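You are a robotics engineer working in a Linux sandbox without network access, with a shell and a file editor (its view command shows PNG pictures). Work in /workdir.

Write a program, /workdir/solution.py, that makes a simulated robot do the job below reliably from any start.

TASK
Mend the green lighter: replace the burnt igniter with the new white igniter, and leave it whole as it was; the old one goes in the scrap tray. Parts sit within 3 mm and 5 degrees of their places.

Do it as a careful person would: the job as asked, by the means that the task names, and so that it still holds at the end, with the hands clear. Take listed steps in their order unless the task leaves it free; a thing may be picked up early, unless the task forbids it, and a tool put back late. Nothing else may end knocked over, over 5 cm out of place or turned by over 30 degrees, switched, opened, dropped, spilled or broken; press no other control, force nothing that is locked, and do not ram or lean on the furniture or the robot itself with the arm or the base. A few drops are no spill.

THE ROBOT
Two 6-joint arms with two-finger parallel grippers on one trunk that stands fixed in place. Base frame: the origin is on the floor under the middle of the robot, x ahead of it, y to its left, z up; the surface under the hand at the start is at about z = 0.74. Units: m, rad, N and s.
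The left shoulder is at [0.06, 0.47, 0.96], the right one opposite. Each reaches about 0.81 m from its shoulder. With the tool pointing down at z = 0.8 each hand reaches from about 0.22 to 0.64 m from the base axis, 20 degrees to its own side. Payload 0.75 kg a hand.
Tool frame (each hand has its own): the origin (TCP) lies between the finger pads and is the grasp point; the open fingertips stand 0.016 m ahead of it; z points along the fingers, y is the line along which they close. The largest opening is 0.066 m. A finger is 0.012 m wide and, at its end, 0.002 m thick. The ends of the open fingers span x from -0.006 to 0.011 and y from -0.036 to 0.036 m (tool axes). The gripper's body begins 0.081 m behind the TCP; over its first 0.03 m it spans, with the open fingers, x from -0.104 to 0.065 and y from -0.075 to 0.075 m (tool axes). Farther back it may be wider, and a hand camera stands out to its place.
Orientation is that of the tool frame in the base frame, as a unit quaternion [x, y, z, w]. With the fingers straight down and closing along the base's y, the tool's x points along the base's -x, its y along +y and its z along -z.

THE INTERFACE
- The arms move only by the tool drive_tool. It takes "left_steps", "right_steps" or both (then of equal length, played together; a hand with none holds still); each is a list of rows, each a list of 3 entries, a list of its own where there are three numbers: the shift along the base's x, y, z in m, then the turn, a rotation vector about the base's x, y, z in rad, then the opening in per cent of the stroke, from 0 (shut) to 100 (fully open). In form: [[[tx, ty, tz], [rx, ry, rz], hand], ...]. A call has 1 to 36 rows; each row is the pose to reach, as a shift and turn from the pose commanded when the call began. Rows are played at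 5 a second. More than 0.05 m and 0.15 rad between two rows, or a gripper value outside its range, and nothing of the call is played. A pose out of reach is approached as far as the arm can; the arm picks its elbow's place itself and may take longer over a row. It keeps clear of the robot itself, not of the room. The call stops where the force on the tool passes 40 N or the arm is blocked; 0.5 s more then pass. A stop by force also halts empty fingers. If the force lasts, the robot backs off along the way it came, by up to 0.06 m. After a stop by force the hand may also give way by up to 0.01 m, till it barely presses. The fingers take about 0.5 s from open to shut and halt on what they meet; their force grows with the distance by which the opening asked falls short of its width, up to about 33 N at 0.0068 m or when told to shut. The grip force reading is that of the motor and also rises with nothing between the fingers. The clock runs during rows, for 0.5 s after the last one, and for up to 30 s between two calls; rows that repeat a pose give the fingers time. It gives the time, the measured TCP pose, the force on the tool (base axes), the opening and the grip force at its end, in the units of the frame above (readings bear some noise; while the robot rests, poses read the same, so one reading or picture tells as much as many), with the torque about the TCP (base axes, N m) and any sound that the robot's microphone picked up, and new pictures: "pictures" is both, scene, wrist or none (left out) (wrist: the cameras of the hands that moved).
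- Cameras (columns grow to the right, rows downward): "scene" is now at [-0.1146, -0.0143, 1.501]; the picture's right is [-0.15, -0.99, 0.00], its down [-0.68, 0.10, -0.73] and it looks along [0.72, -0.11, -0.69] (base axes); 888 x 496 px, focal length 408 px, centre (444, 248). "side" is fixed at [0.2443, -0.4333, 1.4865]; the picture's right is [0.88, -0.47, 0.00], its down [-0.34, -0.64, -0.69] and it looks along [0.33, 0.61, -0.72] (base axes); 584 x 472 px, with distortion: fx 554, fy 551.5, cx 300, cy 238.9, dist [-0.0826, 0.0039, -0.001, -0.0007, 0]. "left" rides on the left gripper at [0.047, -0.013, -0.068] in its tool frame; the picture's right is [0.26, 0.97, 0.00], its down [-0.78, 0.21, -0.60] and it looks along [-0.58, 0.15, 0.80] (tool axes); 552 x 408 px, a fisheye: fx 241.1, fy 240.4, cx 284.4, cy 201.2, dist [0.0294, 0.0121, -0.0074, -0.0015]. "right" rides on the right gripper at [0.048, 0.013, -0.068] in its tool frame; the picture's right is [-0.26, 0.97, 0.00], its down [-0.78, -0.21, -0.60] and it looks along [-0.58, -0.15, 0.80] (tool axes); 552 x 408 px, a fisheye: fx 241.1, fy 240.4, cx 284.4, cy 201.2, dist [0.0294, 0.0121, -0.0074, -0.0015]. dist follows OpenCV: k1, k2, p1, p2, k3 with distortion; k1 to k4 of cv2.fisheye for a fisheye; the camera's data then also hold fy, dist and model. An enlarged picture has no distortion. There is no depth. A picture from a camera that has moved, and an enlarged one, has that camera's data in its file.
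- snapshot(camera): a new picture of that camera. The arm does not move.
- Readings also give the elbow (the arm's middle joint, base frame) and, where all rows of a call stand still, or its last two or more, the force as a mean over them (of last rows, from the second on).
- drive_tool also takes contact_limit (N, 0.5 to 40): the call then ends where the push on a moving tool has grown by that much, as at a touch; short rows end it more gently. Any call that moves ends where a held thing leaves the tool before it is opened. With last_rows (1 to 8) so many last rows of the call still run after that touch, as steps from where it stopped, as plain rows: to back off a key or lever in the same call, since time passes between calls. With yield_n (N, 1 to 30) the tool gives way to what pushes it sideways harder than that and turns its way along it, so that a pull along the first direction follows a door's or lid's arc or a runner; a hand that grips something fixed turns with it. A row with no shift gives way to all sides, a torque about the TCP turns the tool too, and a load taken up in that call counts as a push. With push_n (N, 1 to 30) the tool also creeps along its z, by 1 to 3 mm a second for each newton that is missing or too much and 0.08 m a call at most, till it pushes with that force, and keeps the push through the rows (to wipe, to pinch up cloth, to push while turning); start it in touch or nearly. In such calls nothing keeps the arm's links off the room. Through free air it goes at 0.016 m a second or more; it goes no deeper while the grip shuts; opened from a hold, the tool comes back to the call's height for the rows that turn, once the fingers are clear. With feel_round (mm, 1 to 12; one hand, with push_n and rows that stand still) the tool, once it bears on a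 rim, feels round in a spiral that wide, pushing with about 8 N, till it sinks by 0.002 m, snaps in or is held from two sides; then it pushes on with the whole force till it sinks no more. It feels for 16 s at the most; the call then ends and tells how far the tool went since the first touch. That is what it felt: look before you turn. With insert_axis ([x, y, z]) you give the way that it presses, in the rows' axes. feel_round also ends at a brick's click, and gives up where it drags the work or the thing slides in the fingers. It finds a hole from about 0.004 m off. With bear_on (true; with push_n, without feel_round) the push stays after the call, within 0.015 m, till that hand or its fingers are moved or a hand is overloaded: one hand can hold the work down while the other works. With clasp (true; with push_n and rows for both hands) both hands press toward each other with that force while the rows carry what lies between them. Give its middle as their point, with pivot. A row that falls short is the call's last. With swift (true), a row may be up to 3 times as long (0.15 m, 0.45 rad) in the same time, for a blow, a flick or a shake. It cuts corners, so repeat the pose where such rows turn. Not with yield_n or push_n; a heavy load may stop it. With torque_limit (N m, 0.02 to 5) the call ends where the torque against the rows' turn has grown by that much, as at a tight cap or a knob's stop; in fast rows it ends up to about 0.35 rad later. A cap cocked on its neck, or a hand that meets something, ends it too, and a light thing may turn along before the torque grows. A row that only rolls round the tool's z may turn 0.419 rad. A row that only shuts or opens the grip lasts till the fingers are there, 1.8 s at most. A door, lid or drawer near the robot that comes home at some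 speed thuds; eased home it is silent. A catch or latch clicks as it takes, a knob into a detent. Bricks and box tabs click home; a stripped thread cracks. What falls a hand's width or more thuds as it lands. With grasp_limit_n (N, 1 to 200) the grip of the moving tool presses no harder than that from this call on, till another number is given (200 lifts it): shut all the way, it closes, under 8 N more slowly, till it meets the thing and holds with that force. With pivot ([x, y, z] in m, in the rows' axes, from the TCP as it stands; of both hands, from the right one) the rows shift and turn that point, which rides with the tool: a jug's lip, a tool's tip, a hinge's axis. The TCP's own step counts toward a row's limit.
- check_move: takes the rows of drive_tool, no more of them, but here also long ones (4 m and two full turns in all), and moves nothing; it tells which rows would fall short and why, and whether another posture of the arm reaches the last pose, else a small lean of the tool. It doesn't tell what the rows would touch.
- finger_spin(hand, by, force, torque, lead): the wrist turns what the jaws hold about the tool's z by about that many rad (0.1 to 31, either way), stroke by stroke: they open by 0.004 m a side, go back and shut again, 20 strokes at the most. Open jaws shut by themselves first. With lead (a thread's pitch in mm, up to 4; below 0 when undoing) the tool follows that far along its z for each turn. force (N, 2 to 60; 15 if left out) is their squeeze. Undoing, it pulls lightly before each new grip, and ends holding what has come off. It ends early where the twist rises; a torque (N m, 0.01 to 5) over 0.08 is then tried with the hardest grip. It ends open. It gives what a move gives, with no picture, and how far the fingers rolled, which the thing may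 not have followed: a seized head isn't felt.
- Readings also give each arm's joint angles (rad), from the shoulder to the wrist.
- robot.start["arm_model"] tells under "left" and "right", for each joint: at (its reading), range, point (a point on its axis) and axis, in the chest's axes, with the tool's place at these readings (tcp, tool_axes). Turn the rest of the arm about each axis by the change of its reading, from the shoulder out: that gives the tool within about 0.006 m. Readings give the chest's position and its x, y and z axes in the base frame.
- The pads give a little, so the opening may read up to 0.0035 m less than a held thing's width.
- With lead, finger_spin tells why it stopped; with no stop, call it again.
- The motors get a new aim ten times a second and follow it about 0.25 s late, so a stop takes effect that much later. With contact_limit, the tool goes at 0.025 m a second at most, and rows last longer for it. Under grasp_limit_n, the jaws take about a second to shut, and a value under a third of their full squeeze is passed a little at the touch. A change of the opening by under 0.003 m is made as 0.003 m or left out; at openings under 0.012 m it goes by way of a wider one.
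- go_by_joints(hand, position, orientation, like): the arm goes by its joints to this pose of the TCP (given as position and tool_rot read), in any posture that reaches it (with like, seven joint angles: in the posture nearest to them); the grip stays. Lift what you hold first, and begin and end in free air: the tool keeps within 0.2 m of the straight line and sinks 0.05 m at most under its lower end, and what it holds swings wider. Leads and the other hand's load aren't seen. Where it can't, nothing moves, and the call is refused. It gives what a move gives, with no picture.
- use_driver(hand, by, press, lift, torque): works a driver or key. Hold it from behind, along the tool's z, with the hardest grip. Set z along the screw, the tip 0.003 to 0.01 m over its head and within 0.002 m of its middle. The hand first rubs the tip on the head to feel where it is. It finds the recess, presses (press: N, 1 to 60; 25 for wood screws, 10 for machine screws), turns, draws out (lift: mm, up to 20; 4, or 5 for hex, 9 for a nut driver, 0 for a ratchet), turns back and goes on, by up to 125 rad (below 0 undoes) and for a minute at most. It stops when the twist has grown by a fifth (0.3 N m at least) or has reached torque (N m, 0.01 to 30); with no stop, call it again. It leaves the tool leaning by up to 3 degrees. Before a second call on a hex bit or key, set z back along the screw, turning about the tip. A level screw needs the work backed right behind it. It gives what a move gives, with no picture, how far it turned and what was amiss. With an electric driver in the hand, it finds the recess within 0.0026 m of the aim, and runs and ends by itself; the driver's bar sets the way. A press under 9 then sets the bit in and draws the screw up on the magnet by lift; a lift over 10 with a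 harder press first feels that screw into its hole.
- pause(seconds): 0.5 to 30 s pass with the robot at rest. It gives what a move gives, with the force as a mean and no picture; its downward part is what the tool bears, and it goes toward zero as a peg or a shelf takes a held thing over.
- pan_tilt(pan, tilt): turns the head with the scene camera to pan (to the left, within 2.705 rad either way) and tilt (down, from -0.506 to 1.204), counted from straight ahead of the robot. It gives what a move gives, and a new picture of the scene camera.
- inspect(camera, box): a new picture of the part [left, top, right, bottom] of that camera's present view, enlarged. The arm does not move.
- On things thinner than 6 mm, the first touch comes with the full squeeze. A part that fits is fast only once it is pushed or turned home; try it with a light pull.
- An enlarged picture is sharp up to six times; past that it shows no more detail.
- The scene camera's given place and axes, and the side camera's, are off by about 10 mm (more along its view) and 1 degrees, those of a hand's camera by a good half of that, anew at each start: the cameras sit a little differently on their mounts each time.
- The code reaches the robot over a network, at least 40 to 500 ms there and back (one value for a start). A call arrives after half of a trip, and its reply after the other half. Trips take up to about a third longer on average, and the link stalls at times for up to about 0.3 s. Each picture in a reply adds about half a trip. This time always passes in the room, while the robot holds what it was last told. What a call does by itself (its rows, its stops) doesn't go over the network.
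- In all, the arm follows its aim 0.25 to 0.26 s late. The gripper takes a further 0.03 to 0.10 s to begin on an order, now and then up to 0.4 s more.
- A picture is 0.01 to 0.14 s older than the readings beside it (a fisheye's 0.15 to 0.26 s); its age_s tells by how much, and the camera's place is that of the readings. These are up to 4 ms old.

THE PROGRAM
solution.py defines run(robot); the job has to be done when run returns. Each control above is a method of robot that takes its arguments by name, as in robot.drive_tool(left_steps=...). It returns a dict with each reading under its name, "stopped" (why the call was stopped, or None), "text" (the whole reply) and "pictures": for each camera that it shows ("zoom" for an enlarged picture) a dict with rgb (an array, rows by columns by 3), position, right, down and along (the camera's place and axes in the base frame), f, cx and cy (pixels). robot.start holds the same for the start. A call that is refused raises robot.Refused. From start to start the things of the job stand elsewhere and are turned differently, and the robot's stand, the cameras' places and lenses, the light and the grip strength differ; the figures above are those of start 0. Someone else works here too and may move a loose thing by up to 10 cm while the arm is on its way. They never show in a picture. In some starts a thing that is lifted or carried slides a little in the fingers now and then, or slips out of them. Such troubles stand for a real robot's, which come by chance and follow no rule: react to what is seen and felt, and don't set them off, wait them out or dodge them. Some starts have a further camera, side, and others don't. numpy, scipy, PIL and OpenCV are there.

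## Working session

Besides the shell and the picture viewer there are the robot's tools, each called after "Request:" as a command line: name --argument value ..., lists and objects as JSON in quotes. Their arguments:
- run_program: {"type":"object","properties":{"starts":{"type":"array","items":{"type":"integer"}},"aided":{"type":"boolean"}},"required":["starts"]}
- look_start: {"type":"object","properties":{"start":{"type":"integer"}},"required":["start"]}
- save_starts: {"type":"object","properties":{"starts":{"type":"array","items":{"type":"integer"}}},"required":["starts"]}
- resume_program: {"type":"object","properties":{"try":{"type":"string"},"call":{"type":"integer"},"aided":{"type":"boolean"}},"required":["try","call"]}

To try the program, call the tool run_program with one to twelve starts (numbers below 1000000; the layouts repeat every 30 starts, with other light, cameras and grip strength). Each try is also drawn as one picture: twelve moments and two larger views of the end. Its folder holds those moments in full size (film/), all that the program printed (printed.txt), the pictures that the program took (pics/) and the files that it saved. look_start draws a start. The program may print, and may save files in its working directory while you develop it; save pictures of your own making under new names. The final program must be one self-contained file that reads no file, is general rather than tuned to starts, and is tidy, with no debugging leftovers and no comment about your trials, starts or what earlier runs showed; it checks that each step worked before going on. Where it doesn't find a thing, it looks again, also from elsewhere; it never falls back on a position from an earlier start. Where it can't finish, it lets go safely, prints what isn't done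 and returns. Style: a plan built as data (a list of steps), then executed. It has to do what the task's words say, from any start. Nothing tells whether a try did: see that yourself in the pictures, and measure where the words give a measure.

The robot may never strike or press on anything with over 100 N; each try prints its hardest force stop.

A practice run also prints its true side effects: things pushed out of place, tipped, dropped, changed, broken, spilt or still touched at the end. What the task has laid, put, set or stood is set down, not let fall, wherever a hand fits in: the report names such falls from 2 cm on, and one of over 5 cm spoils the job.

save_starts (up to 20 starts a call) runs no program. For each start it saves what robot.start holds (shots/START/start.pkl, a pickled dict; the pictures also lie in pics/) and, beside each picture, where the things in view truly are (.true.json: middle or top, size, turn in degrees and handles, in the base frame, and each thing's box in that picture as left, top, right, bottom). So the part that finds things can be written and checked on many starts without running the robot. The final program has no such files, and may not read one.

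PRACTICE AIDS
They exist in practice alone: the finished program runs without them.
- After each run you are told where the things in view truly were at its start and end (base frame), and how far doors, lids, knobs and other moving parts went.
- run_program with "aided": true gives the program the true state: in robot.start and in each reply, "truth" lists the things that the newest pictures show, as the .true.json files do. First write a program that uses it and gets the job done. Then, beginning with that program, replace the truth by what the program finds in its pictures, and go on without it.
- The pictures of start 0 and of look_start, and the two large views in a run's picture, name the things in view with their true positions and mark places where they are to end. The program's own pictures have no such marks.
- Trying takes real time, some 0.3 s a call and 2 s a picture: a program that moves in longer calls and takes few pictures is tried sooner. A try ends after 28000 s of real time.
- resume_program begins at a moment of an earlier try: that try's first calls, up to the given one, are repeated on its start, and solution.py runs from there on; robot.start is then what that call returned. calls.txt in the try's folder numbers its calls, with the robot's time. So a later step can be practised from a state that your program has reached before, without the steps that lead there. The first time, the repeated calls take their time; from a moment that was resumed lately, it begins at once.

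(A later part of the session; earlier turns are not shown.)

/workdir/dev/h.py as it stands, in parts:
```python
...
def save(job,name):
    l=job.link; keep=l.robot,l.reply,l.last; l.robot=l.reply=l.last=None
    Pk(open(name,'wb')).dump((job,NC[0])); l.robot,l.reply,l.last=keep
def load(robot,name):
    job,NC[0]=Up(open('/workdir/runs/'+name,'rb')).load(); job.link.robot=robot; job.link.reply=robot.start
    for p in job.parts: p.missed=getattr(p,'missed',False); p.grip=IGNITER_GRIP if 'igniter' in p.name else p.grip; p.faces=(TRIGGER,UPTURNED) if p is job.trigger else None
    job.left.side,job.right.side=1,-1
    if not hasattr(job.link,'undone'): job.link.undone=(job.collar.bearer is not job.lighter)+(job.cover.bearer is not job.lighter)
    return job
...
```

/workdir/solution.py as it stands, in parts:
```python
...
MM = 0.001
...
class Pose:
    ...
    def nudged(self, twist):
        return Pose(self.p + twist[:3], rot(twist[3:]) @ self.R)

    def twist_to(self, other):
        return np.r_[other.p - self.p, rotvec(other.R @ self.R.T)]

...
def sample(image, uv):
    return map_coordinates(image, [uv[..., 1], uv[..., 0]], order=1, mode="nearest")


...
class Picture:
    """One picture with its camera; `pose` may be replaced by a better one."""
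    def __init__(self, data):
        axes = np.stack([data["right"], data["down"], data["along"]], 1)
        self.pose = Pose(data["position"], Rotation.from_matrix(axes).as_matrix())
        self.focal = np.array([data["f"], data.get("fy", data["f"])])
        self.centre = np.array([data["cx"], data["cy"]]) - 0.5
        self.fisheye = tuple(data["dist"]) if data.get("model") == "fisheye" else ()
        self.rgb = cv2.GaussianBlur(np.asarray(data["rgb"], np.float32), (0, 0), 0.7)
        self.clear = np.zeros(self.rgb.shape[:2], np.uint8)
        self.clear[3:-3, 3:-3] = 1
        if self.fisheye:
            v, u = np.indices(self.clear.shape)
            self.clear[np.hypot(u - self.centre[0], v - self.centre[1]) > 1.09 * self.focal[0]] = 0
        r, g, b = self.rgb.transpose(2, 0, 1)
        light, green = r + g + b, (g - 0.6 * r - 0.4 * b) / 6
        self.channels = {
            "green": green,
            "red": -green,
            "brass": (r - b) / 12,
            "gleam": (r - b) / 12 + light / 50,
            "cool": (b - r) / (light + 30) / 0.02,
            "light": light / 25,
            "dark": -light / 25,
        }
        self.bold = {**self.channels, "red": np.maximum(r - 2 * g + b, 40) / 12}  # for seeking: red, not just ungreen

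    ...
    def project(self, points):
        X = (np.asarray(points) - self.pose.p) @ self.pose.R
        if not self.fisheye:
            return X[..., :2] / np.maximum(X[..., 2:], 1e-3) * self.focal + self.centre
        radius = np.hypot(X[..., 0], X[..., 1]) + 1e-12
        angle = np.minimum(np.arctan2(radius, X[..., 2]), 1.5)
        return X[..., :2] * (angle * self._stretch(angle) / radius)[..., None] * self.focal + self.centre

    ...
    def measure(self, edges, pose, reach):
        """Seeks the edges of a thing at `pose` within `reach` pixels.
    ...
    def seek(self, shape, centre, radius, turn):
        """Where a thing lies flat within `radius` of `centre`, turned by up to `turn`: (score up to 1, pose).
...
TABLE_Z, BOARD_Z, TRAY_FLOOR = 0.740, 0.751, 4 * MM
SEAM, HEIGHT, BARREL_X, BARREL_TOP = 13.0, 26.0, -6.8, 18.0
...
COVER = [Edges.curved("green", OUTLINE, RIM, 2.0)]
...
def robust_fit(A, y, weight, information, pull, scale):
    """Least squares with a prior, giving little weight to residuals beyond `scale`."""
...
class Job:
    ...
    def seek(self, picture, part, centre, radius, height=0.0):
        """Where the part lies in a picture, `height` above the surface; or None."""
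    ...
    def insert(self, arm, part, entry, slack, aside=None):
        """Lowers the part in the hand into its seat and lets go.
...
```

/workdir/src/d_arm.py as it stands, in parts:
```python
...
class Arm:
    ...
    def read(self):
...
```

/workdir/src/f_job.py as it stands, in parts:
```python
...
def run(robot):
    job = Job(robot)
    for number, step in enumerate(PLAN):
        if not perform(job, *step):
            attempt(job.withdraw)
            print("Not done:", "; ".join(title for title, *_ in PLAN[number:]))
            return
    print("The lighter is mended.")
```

View /tmp/m.png

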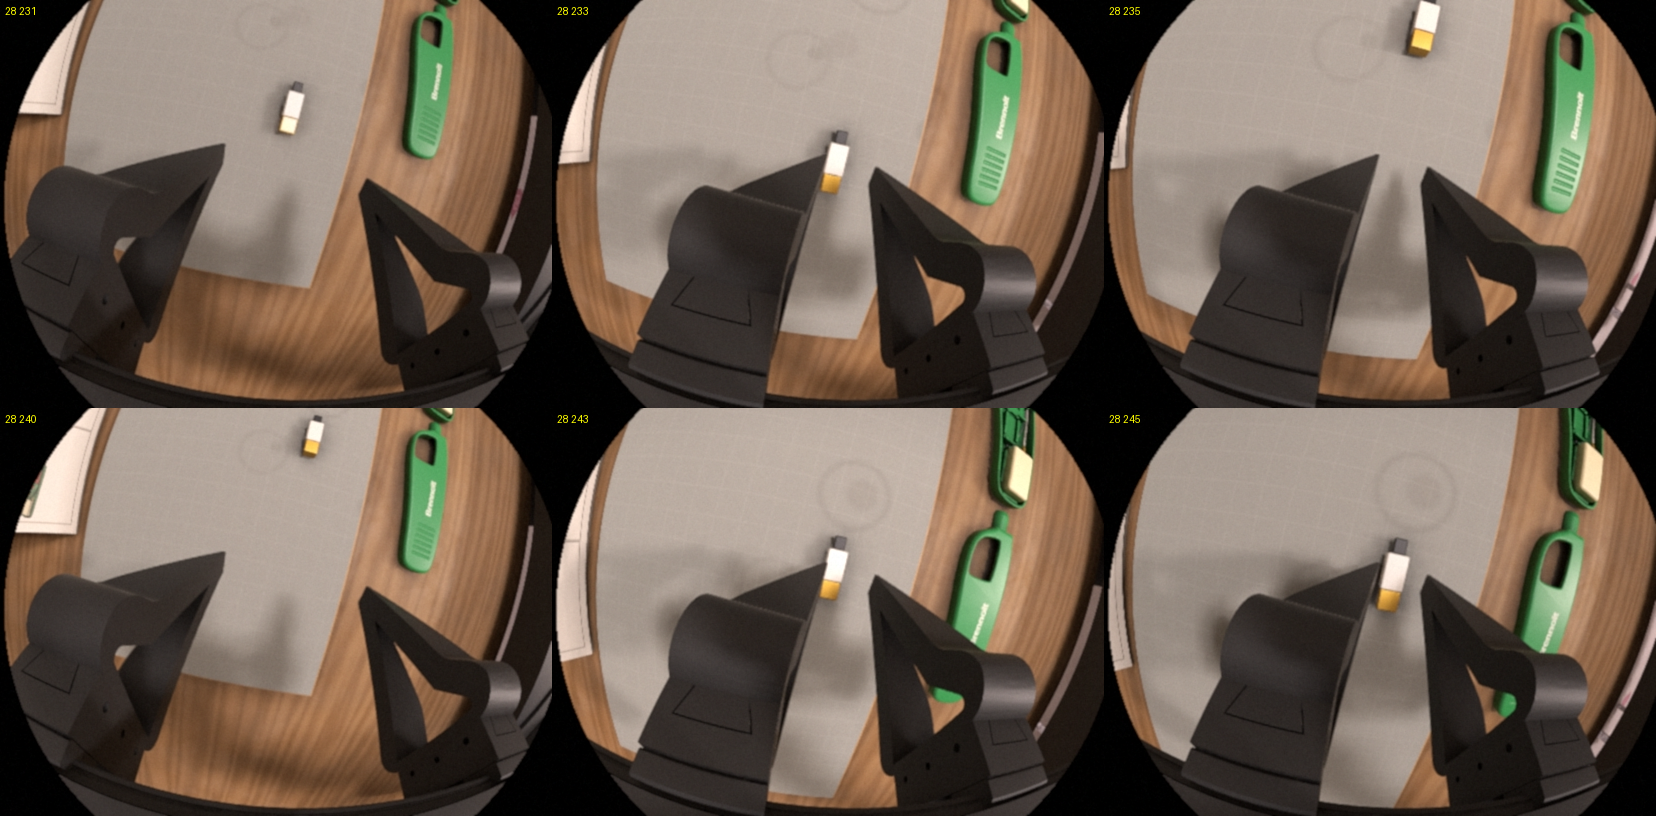

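View /tmp/n.png

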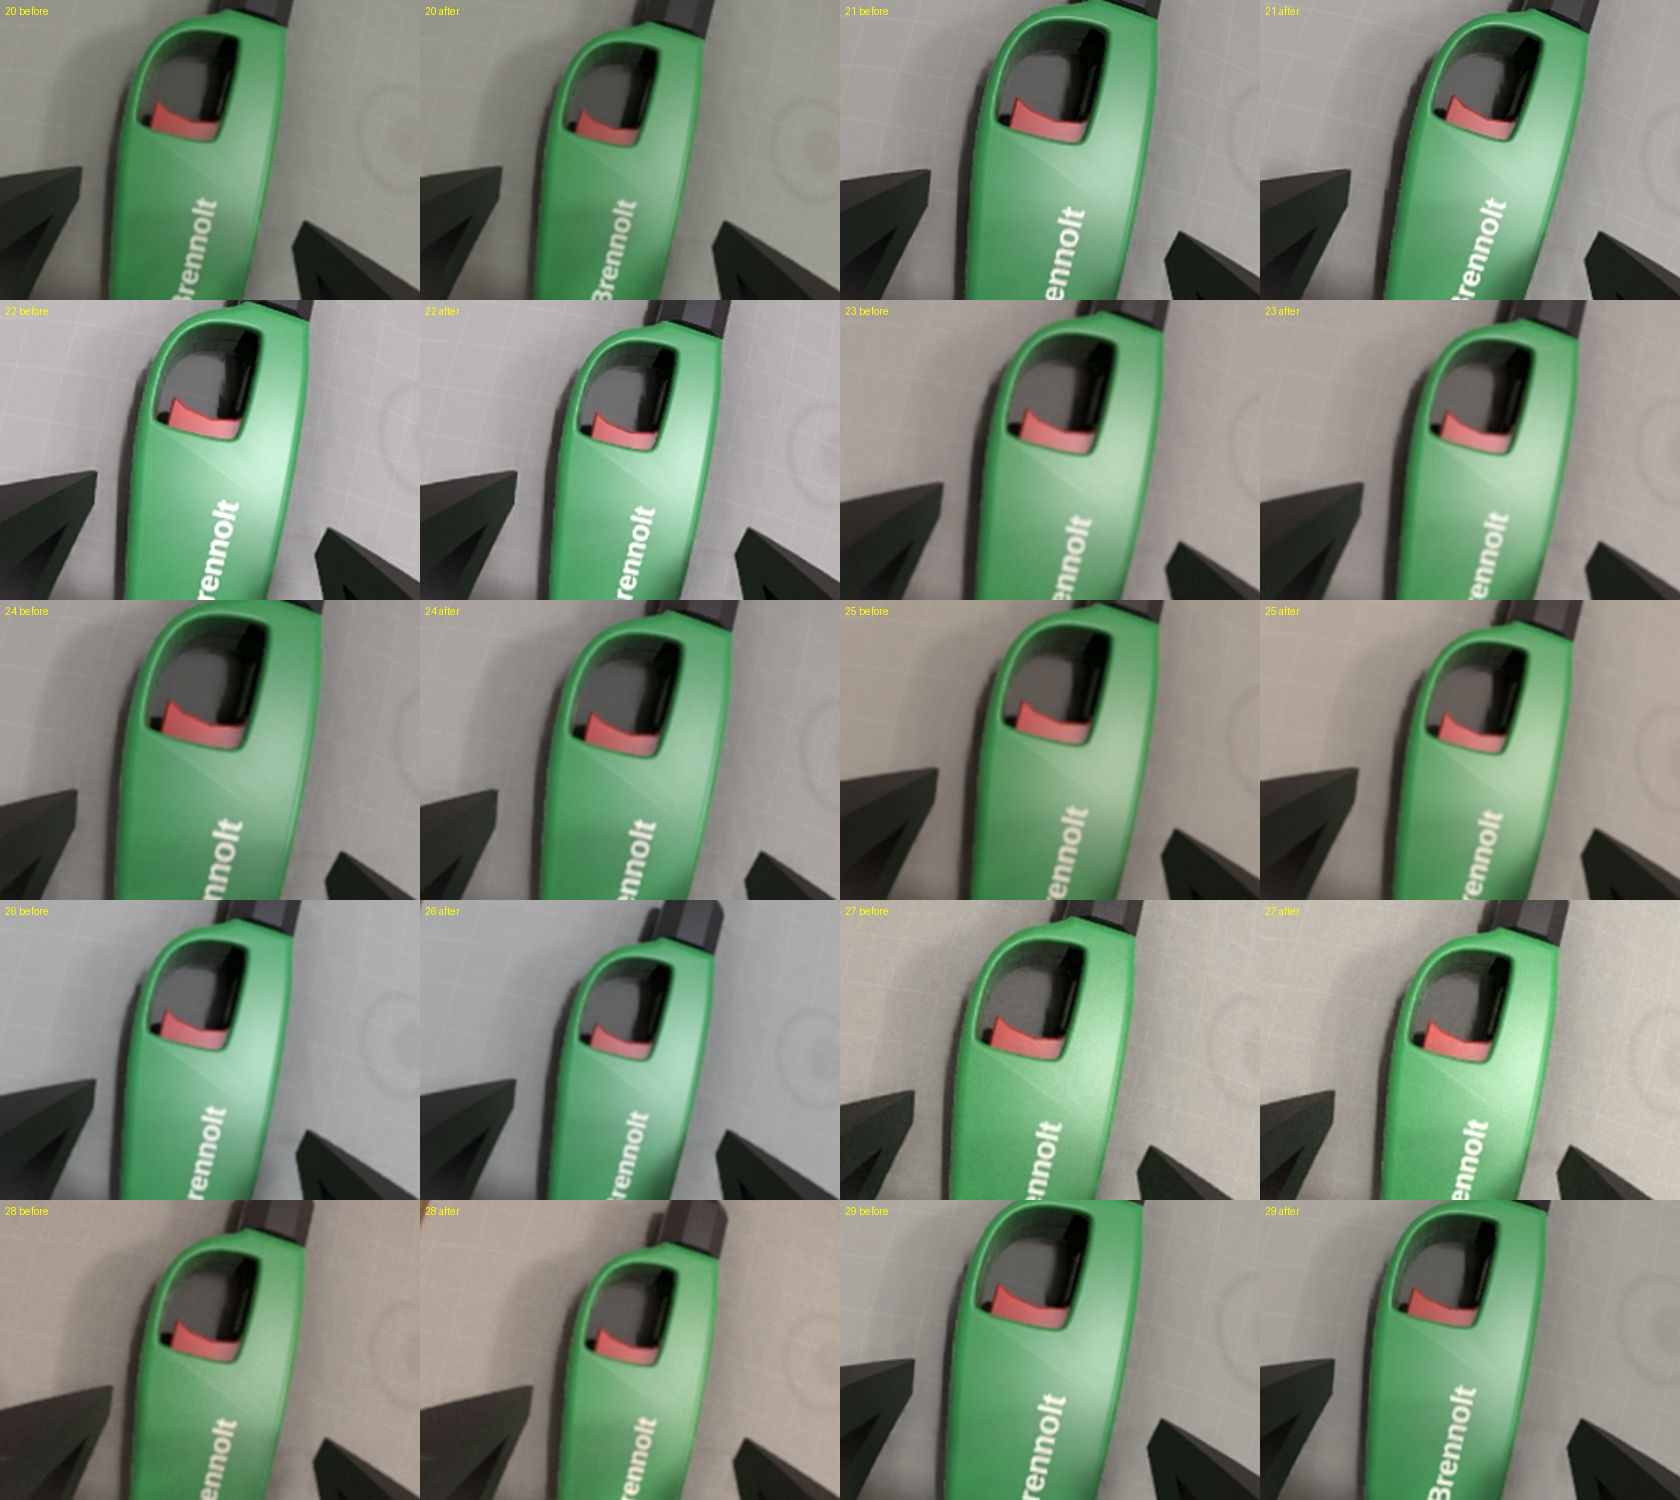

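View /workdir/start0/pics/000_scene.png

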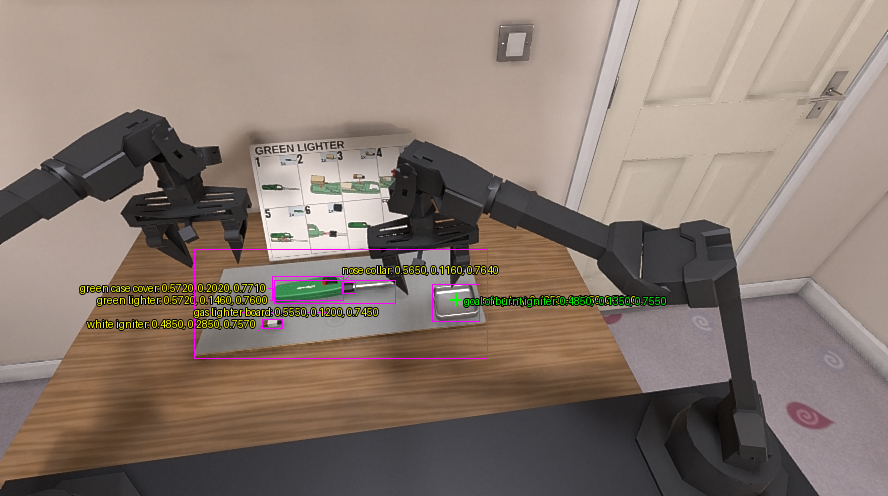

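```bash
cd /workdir && cat dev/audit.py | head -30; python3 - <<'E'
import pickle,glob
for r in ('113_start139','113_start161','117_start160'):
    L=pickle.load(open(f'runs/{r}/looks.pkl','rb')); last=None; out=[]
    for l in L:
        t=l['truth'].get('nose collar')
        if t:
            k=(round(t['yaw']),round(t['tilt']))
            if k!=last: out.append((l['n'],)+k); last=k
    print(r,out[:14],'...',out[-5:])
    for l in (L[3],L[-1]): print('   ',{k:v for k,v in l['truth']['nose collar'].items() if k not in ('box','boxes')})
E
python3 - <<'E'
from PIL import Image,ImageDraw
import glob
# the right hand's view of the collar before it is pulled and the left hand's before and after
W=Image.new('RGB',(4*420,2*420))
for i,(r,fs) in enumerate((('120_start28',('018_left','457_left')),('120_start26',None),('120_start27',None),('119_start20',None))):
    p=sorted(glob.glob(f'/workdir/runs/{r}/pics/*_left.png'))
    for j,f in enumerate((p[5],p[-1])):
        im=Image.open(f).convert('RGB').crop((280,0,380,100)).resize((420,420),Image.LANCZOS); ImageDraw.Draw(im).text((5,5),r[-2:]+(' before',' after')[j],fill='yellow'); W.paste(im,(420*i,420*j))
W.save('/tmp/n.png')
E
```

```text
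import glob,pickle,sys,re,numpy as np
for d in sorted(glob.glob('/workdir/runs/%s*'%(sys.argv[1] if len(sys.argv)>1 else ''))):
    try:
        if 'MENDED' not in open(d+'/printed.txt').read(): continue
        T=pickle.load(open(d+'/looks.pkl','rb'))[-1]['truth']; s=T['green lighter']
    except Exception: continue
    a=np.radians(s['yaw']+90); R=np.array([[np.cos(a),np.sin(a),0],[-np.sin(a),np.cos(a),0],[0,0,1]]); out=''; bad=False
    for n,ref in (('white igniter',(7,64,6)),('red trigger',(2.5,25.5,4)),('green case cover',(0,56,10.7)),('nose collar',(-7,-30,4))):
        t=T[n]; o=R@(np.array(t['centre'])-s['centre'])*1e3-ref; tilt=t['tilt']-90*(n=='nose collar'); yaw=0 if n=='nose collar' else t['yaw']-s['yaw']
        bad|=np.linalg.norm(o)>1.9 or abs(tilt)>1.5 or abs(yaw)>2.5
        out+=' %s %4.1f %4.1f %4.1f t%.0f y%.0f |'%(n.split()[-1][:4],*o,tilt,yaw)
    if bad or len(sys.argv)>1: print(d.split('/')[-1],'BAD' if bad else 'ok ',out)
113_start139 [(5, 88, 90), (24, 151, 90), (31, 21, 90), (38, 88, 90), (55, 134, 90), (57, 56, 90), (59, 41, 90), (63, 32, 90), (65, -61, 90), (85, 129, 90), (98, -6, 90), (135, -10, 90), (268, -7, 90), (273, -15, 90)] ... [(442, -77, 90), (453, 149, 90), (463, 97, 90), (470, -58, 90), (477, 159, 90)]
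    {'name': 'nose collar', 'centre': [0.565, 0.116, 0.764], 'size': [0.024, 0.024, 0.026], 'yaw': 88.0, 'tilt': 90, 'foot_top_z': [0.752, 0.776]}
    {'name': 'nose collar', 'centre': [0.566, 0.115, 0.764], 'size': [0.024, 0.024, 0.026], 'yaw': 159.0, 'tilt': 90, 'foot_top_z': [0.752, 0.776]}
113_start161 [(5, 88, 90), (28, -179, 90), (35, -168, 90), (42, 88, 90), (55, -70, 90), (57, -69, 90), (59, 68, 90), (63, 114, 90), (65, 104, 90), (85, 159, 90), (98, -4, 90), (136, -3, 90), (352, 166, 90), (380, -138, 89)] ... [(380, -138, 89), (391, 176, 90), (401, 179, 90), (408, 177, 90), (416, 179, 90)]
    {'name': 'nose collar', 'centre': [0.565, 0.116, 0.764], 'size': [0.024, 0.024, 0.026], 'yaw': 88.0, 'tilt': 90, 'foot_top_z': [0.752, 0.776]}
    {'name': 'nose collar', 'centre': [0.566, 0.115, 0.764], 'size': [0.024, 0.024, 0.026], 'yaw': 179.0, 'tilt': 90, 'foot_top_z': [0.752, 0.776]}
117_start160 [(281, -4, 90), (306, -2, 90), (340, 4, 90), (392, -9, 90), (442, 56, 90), (460, -107, 90), (471, 166, 90), (485, -47, 90), (492, -68, 90), (500, 171, 90)] ... [(460, -107, 90), (471, 166, 90), (485, -47, 90), (492, -68, 90), (500, 171, 90)]
    {'name': 'nose collar', 'centre': [0.346, -0.163, 0.752], 'size': [0.024, 0.024, 0.026], 'yaw': -4.0, 'tilt': 90, 'foot_top_z': [0.74, 0.764]}
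    {'name': 'nose collar', 'centre': [0.566, 0.115, 0.764], 'size': [0.024, 0.024, 0.026], 'yaw': 171.0, 'tilt': 90, 'foot_top_z': [0.752, 0.776]}
```

View /tmp/n.png

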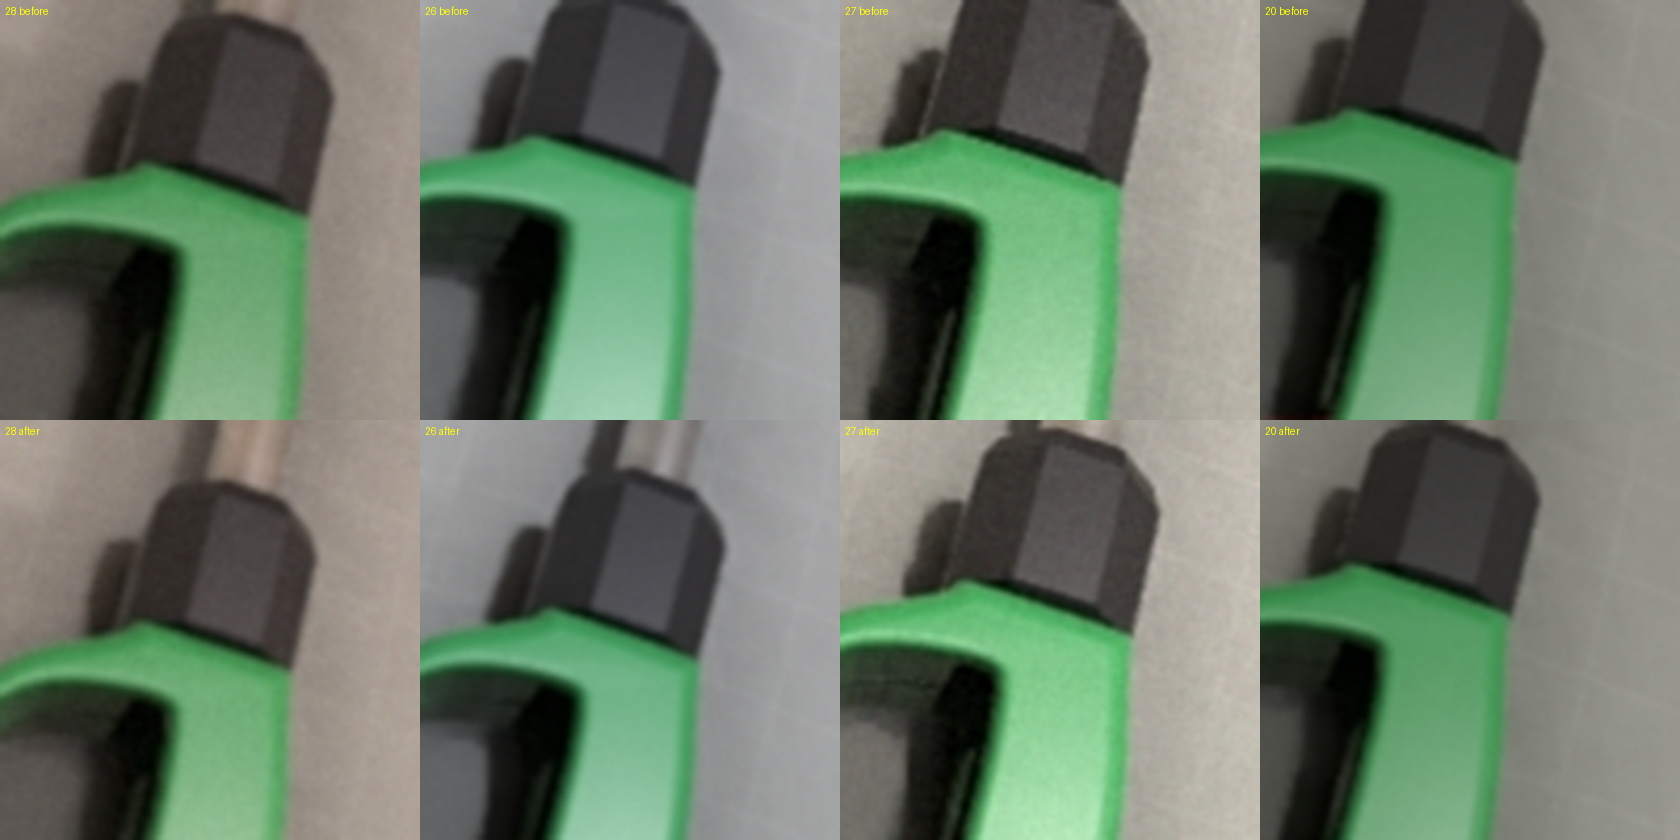

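```bash
cd /workdir && cat runs/120_start28/pics/457_left.json | head -c 900; echo; cat > dev/roll.py <<'E'
import sys,glob,json,numpy as np
sys.path.insert(0,'/workdir')
from PIL import Image
from solution import *
def load(f):
    d=json.load(open(f[:-4]+'.json')); d['rgb']=np.array(Image.open(f).convert('RGB'))
    for k in ('position','right','down','along'): d[k]=np.array(d[k])
    return Picture(d)
def lighter(p):
    s,pose=p.seek(COVER,np.array([0.572,0.21,BOARD_Z]),0.04,np.radians(15))
    prior=pose; info=np.diag(1/np.array([.02,.02,.02,.08,.06,.1])**2)
    for r in (16,11,8,6,4,3,2,2,2):
        X,slope,off,found=p.measure(COVER[0],pose,r)
        A=np.c_[slope,np.cross(X-pose.p,slope)]
        x,_=robust_fit(A,off,found*1.0,info,info@pose.twist_to(prior),r); pose=pose.nudged(x)
    return pose,np.mean(found&(np.abs(off)<1))
def edges(p,pose):
    light=p.rgb.sum(2); out=[]
    ys=np.arange(-38,-23,0.5)
    for x0,z,sign in ((5,25,-1),(-5,25,1),(-12,18,-1)):
        xs=np.arange(-2.5,2.5,0.02)
        g=pose(np.stack(np.meshgrid(BARREL_X+x0+xs,ys,[z],indexing='ij'),-1)[:,:,0]*MM)
        prof=sample(light,p.project(g)).mean(1); d=sign*(prof[30:]-prof[:-30]); d=np.maximum(d-0.5*d.max(),0)
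        out.append((d*xs[15:-15]).sum()/d.sum())
    return np.array(out)
for r in sorted(glob.glob('/workdir/runs/'+sys.argv[1])):
    fs=sorted(glob.glob(r+'/pics/*_left.png')); e=[]; q=[]
    for f in (fs[5],fs[-1]):
        p=load(f); pose,k=lighter(p); e.append(edges(p,pose)); q.append(k)
    d=e[1]-e[0]
    print(r[-12:],np.round(q,2),e[0].round(2),e[1].round(2),'roll by top facet %.1f'%np.degrees(d[:2].mean()/12),' top against side %.1f'%np.degrees((d[:2].mean()-d[2])/7))
E
python3 dev/roll.py '11[89]_*'; python3 dev/roll.py '120_*'
```

```text
{"position": [0.5933, 0.1927, 0.8869], "right": [-0.9276, -0.3291, 0.1769], "down": [-0.2797, 0.9256, 0.2552], "along": [-0.2477, 0.1873, -0.9506], "f": 241.1, "cx": 284.4, "cy": 201.2, "fy": 240.4, "dist": [0.0294, 0.0121, -0.0074, -0.0015], "model": "fisheye", "age_s": 0.217}
118_start164 [0.99 0.99] [-0.06 -0.33 -0.26] [-0.03 -0.33 -0.46] roll by top facet 0.0  top against side 1.7
118_start165 [0.99 0.99] [ 0.21 -0.26 -0.21] [ 0.19 -0.11 -0.2 ] roll by top facet 0.3  top against side 0.5
118_start166 [0.99 0.99] [-0.07 -0.3  -0.21] [-0.01 -0.28 -0.38] roll by top facet 0.2  top against side 1.7
118_start167 [0.99 0.99] [ 0.04 -0.23 -0.31] [-0.08 -0.33 -0.44] roll by top facet -0.5  top against side 0.1
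118_start168 [0.99 0.99] [ 1.39  0.17 -0.16] [ 0.26 -0.11 -0.15] roll by top facet -3.4  top against side -5.8
118_start169 [0.99 0.99] [ 0.36 -0.05 -0.22] [ 0.07 -0.23 -0.33] roll by top facet -1.1  top against side -1.0
/119_start20 [0.99 0.99] [-0.01 -0.24 -0.16] [ 0.03 -0.2  -0.23] roll by top facet 0.2  top against side 0.9
/119_start21 [0.99 0.99] [ 0.26 -0.2  -0.31] [-0.02 -0.32 -0.46] roll by top facet -0.9  top against side -0.4
/119_start22 [0.99 0.99] [ 0.13 -0.27 -0.31] [ 0.02 -0.26 -0.35] roll by top facet -0.3  top against side -0.1
/119_start23 [0.99 0.99] [ 0.06 -0.22 -0.1 ] [ 0.4   0.08 -0.02] roll by top facet 1.5  top against side 1.9
/119_start24 [0.99 0.99] [ 1.    0.06 -0.23] [ 0.49  0.09 -0.07] roll by top facet -1.2  top against side -3.3
/120_start25 [0.99 0.99] [ 0.09 -0.28 -0.15] [-0.22 -0.48 -0.36] roll by top facet -1.2  top against side -0.4
/120_start26 [0.99 0.99] [-0.1  -0.37 -0.15] [0.68 0.34 0.25] roll by top facet 3.6  top against side 2.9
/120_start27 [0.99 0.99] [-0.1  -0.31 -0.2 ] [ 0.2  -0.09 -0.21] roll by top facet 1.3  top against side 2.2
/120_start28 [0.99 0.99] [ 0.06 -0.1  -0.17] [ 0.06 -0.28 -0.43] roll by top facet -0.4  top against side 1.4
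/120_start29 [0.99 0.99] [ 1.25  0.17 -0.22] [ 0.47 -0.29 -0.53] roll by top facet -3.0  top against side -2.5
```

```bash
cd /workdir && cat > dev/roll2.py <<'E'
import sys,glob
sys.argv=[sys.argv[0],'none',*sys.argv[1:]]
exec(open('/workdir/dev/roll.py').read())
out=[]
for r in sorted(glob.glob('/workdir/runs/'+sys.argv[2])):
    try: t=open(r+'/printed.txt').read()
    except Exception: continue
    if 'MENDED' not in t and 'is mended' not in t: continue
    fs=sorted(glob.glob(r+'/pics/*_left.png'))
    if not fs: continue
    try:
        p=load(fs[-1]); pose,k=lighter(p)
    except Exception as e: continue
    if k<0.9: continue
    v=p.project(pose(np.array([BARREL_X,-38,25])*MM))[1]
    e=edges(p,pose); a=np.degrees((e[:2].mean()+0.12)/12); b=np.degrees((e[:2].mean()+0.12-e[2]-0.21)/7)
    out.append((a,b,v,r.split('/')[-1],e.round(2)))
out=[o for o in out if o[2]>4]
a=np.array([o[0] for o in out]); print(len(a),'mean %.2f sd %.2f'%(a.mean(),a.std())); print(np.sort(a).round(1))
for o in sorted(out,key=lambda o:-abs(o[0]))[:8]: print('%.1f %.1f v%.0f'%o[:3],*o[3:])
E
python3 dev/roll2.py '*'
```

```text
60 mean 0.22 sd 1.15
[-1.5 -1.5 -1.5 -1.3 -1.3 -1.2 -1.2 -1.1 -1.  -0.9 -0.9 -0.8 -0.8 -0.7
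 -0.6 -0.6 -0.6 -0.6 -0.5 -0.5 -0.4 -0.4 -0.4 -0.3 -0.3 -0.3 -0.1 -0.1
 -0.1 -0.   0.   0.   0.1  0.2  0.2  0.4  0.4  0.5  0.5  0.5  0.5  0.6
  0.9  0.9  1.   1.   1.1  1.3  1.4  1.5  1.7  2.   2.   2.1  2.1  2.2
  2.2  2.3  2.4  3. ]
3.0 1.4 v19 120_start26 [0.68 0.34 0.25]
2.4 2.0 v5 068_start37 [0.48 0.27 0.04]
2.3 0.9 v22 082_start73 [0.5  0.24 0.17]
2.2 3.2 v14 065_start33 [ 0.49  0.19 -0.15]
2.2 1.5 v19 064_start12 [0.46 0.21 0.06]
2.1 0.6 v25 077_start68 [0.45 0.19 0.16]
2.1 1.0 v7 066_start32 [0.47 0.16 0.1 ]
2.0 2.3 v5 104_start127 [ 0.45  0.15 -0.06]
```

```bash
cd /workdir && for d in runs/118_* runs/119_* runs/120_*; do cmp -s solution.py $d/solution.py || echo "differs: $d"; done; echo checked; grep -c -E 'truth|pickle|open\(' solution.py; tail -12 solution.py
```

```text
checked
0
                break
    return False


def run(robot):
    job = Job(robot)
    for number, step in enumerate(PLAN):
        if not perform(job, *step):
            attempt(job.withdraw)
            print("Not done:", "; ".join(title for title, *_ in PLAN[number:]))
            return
    print("The lighter is mended.")
```

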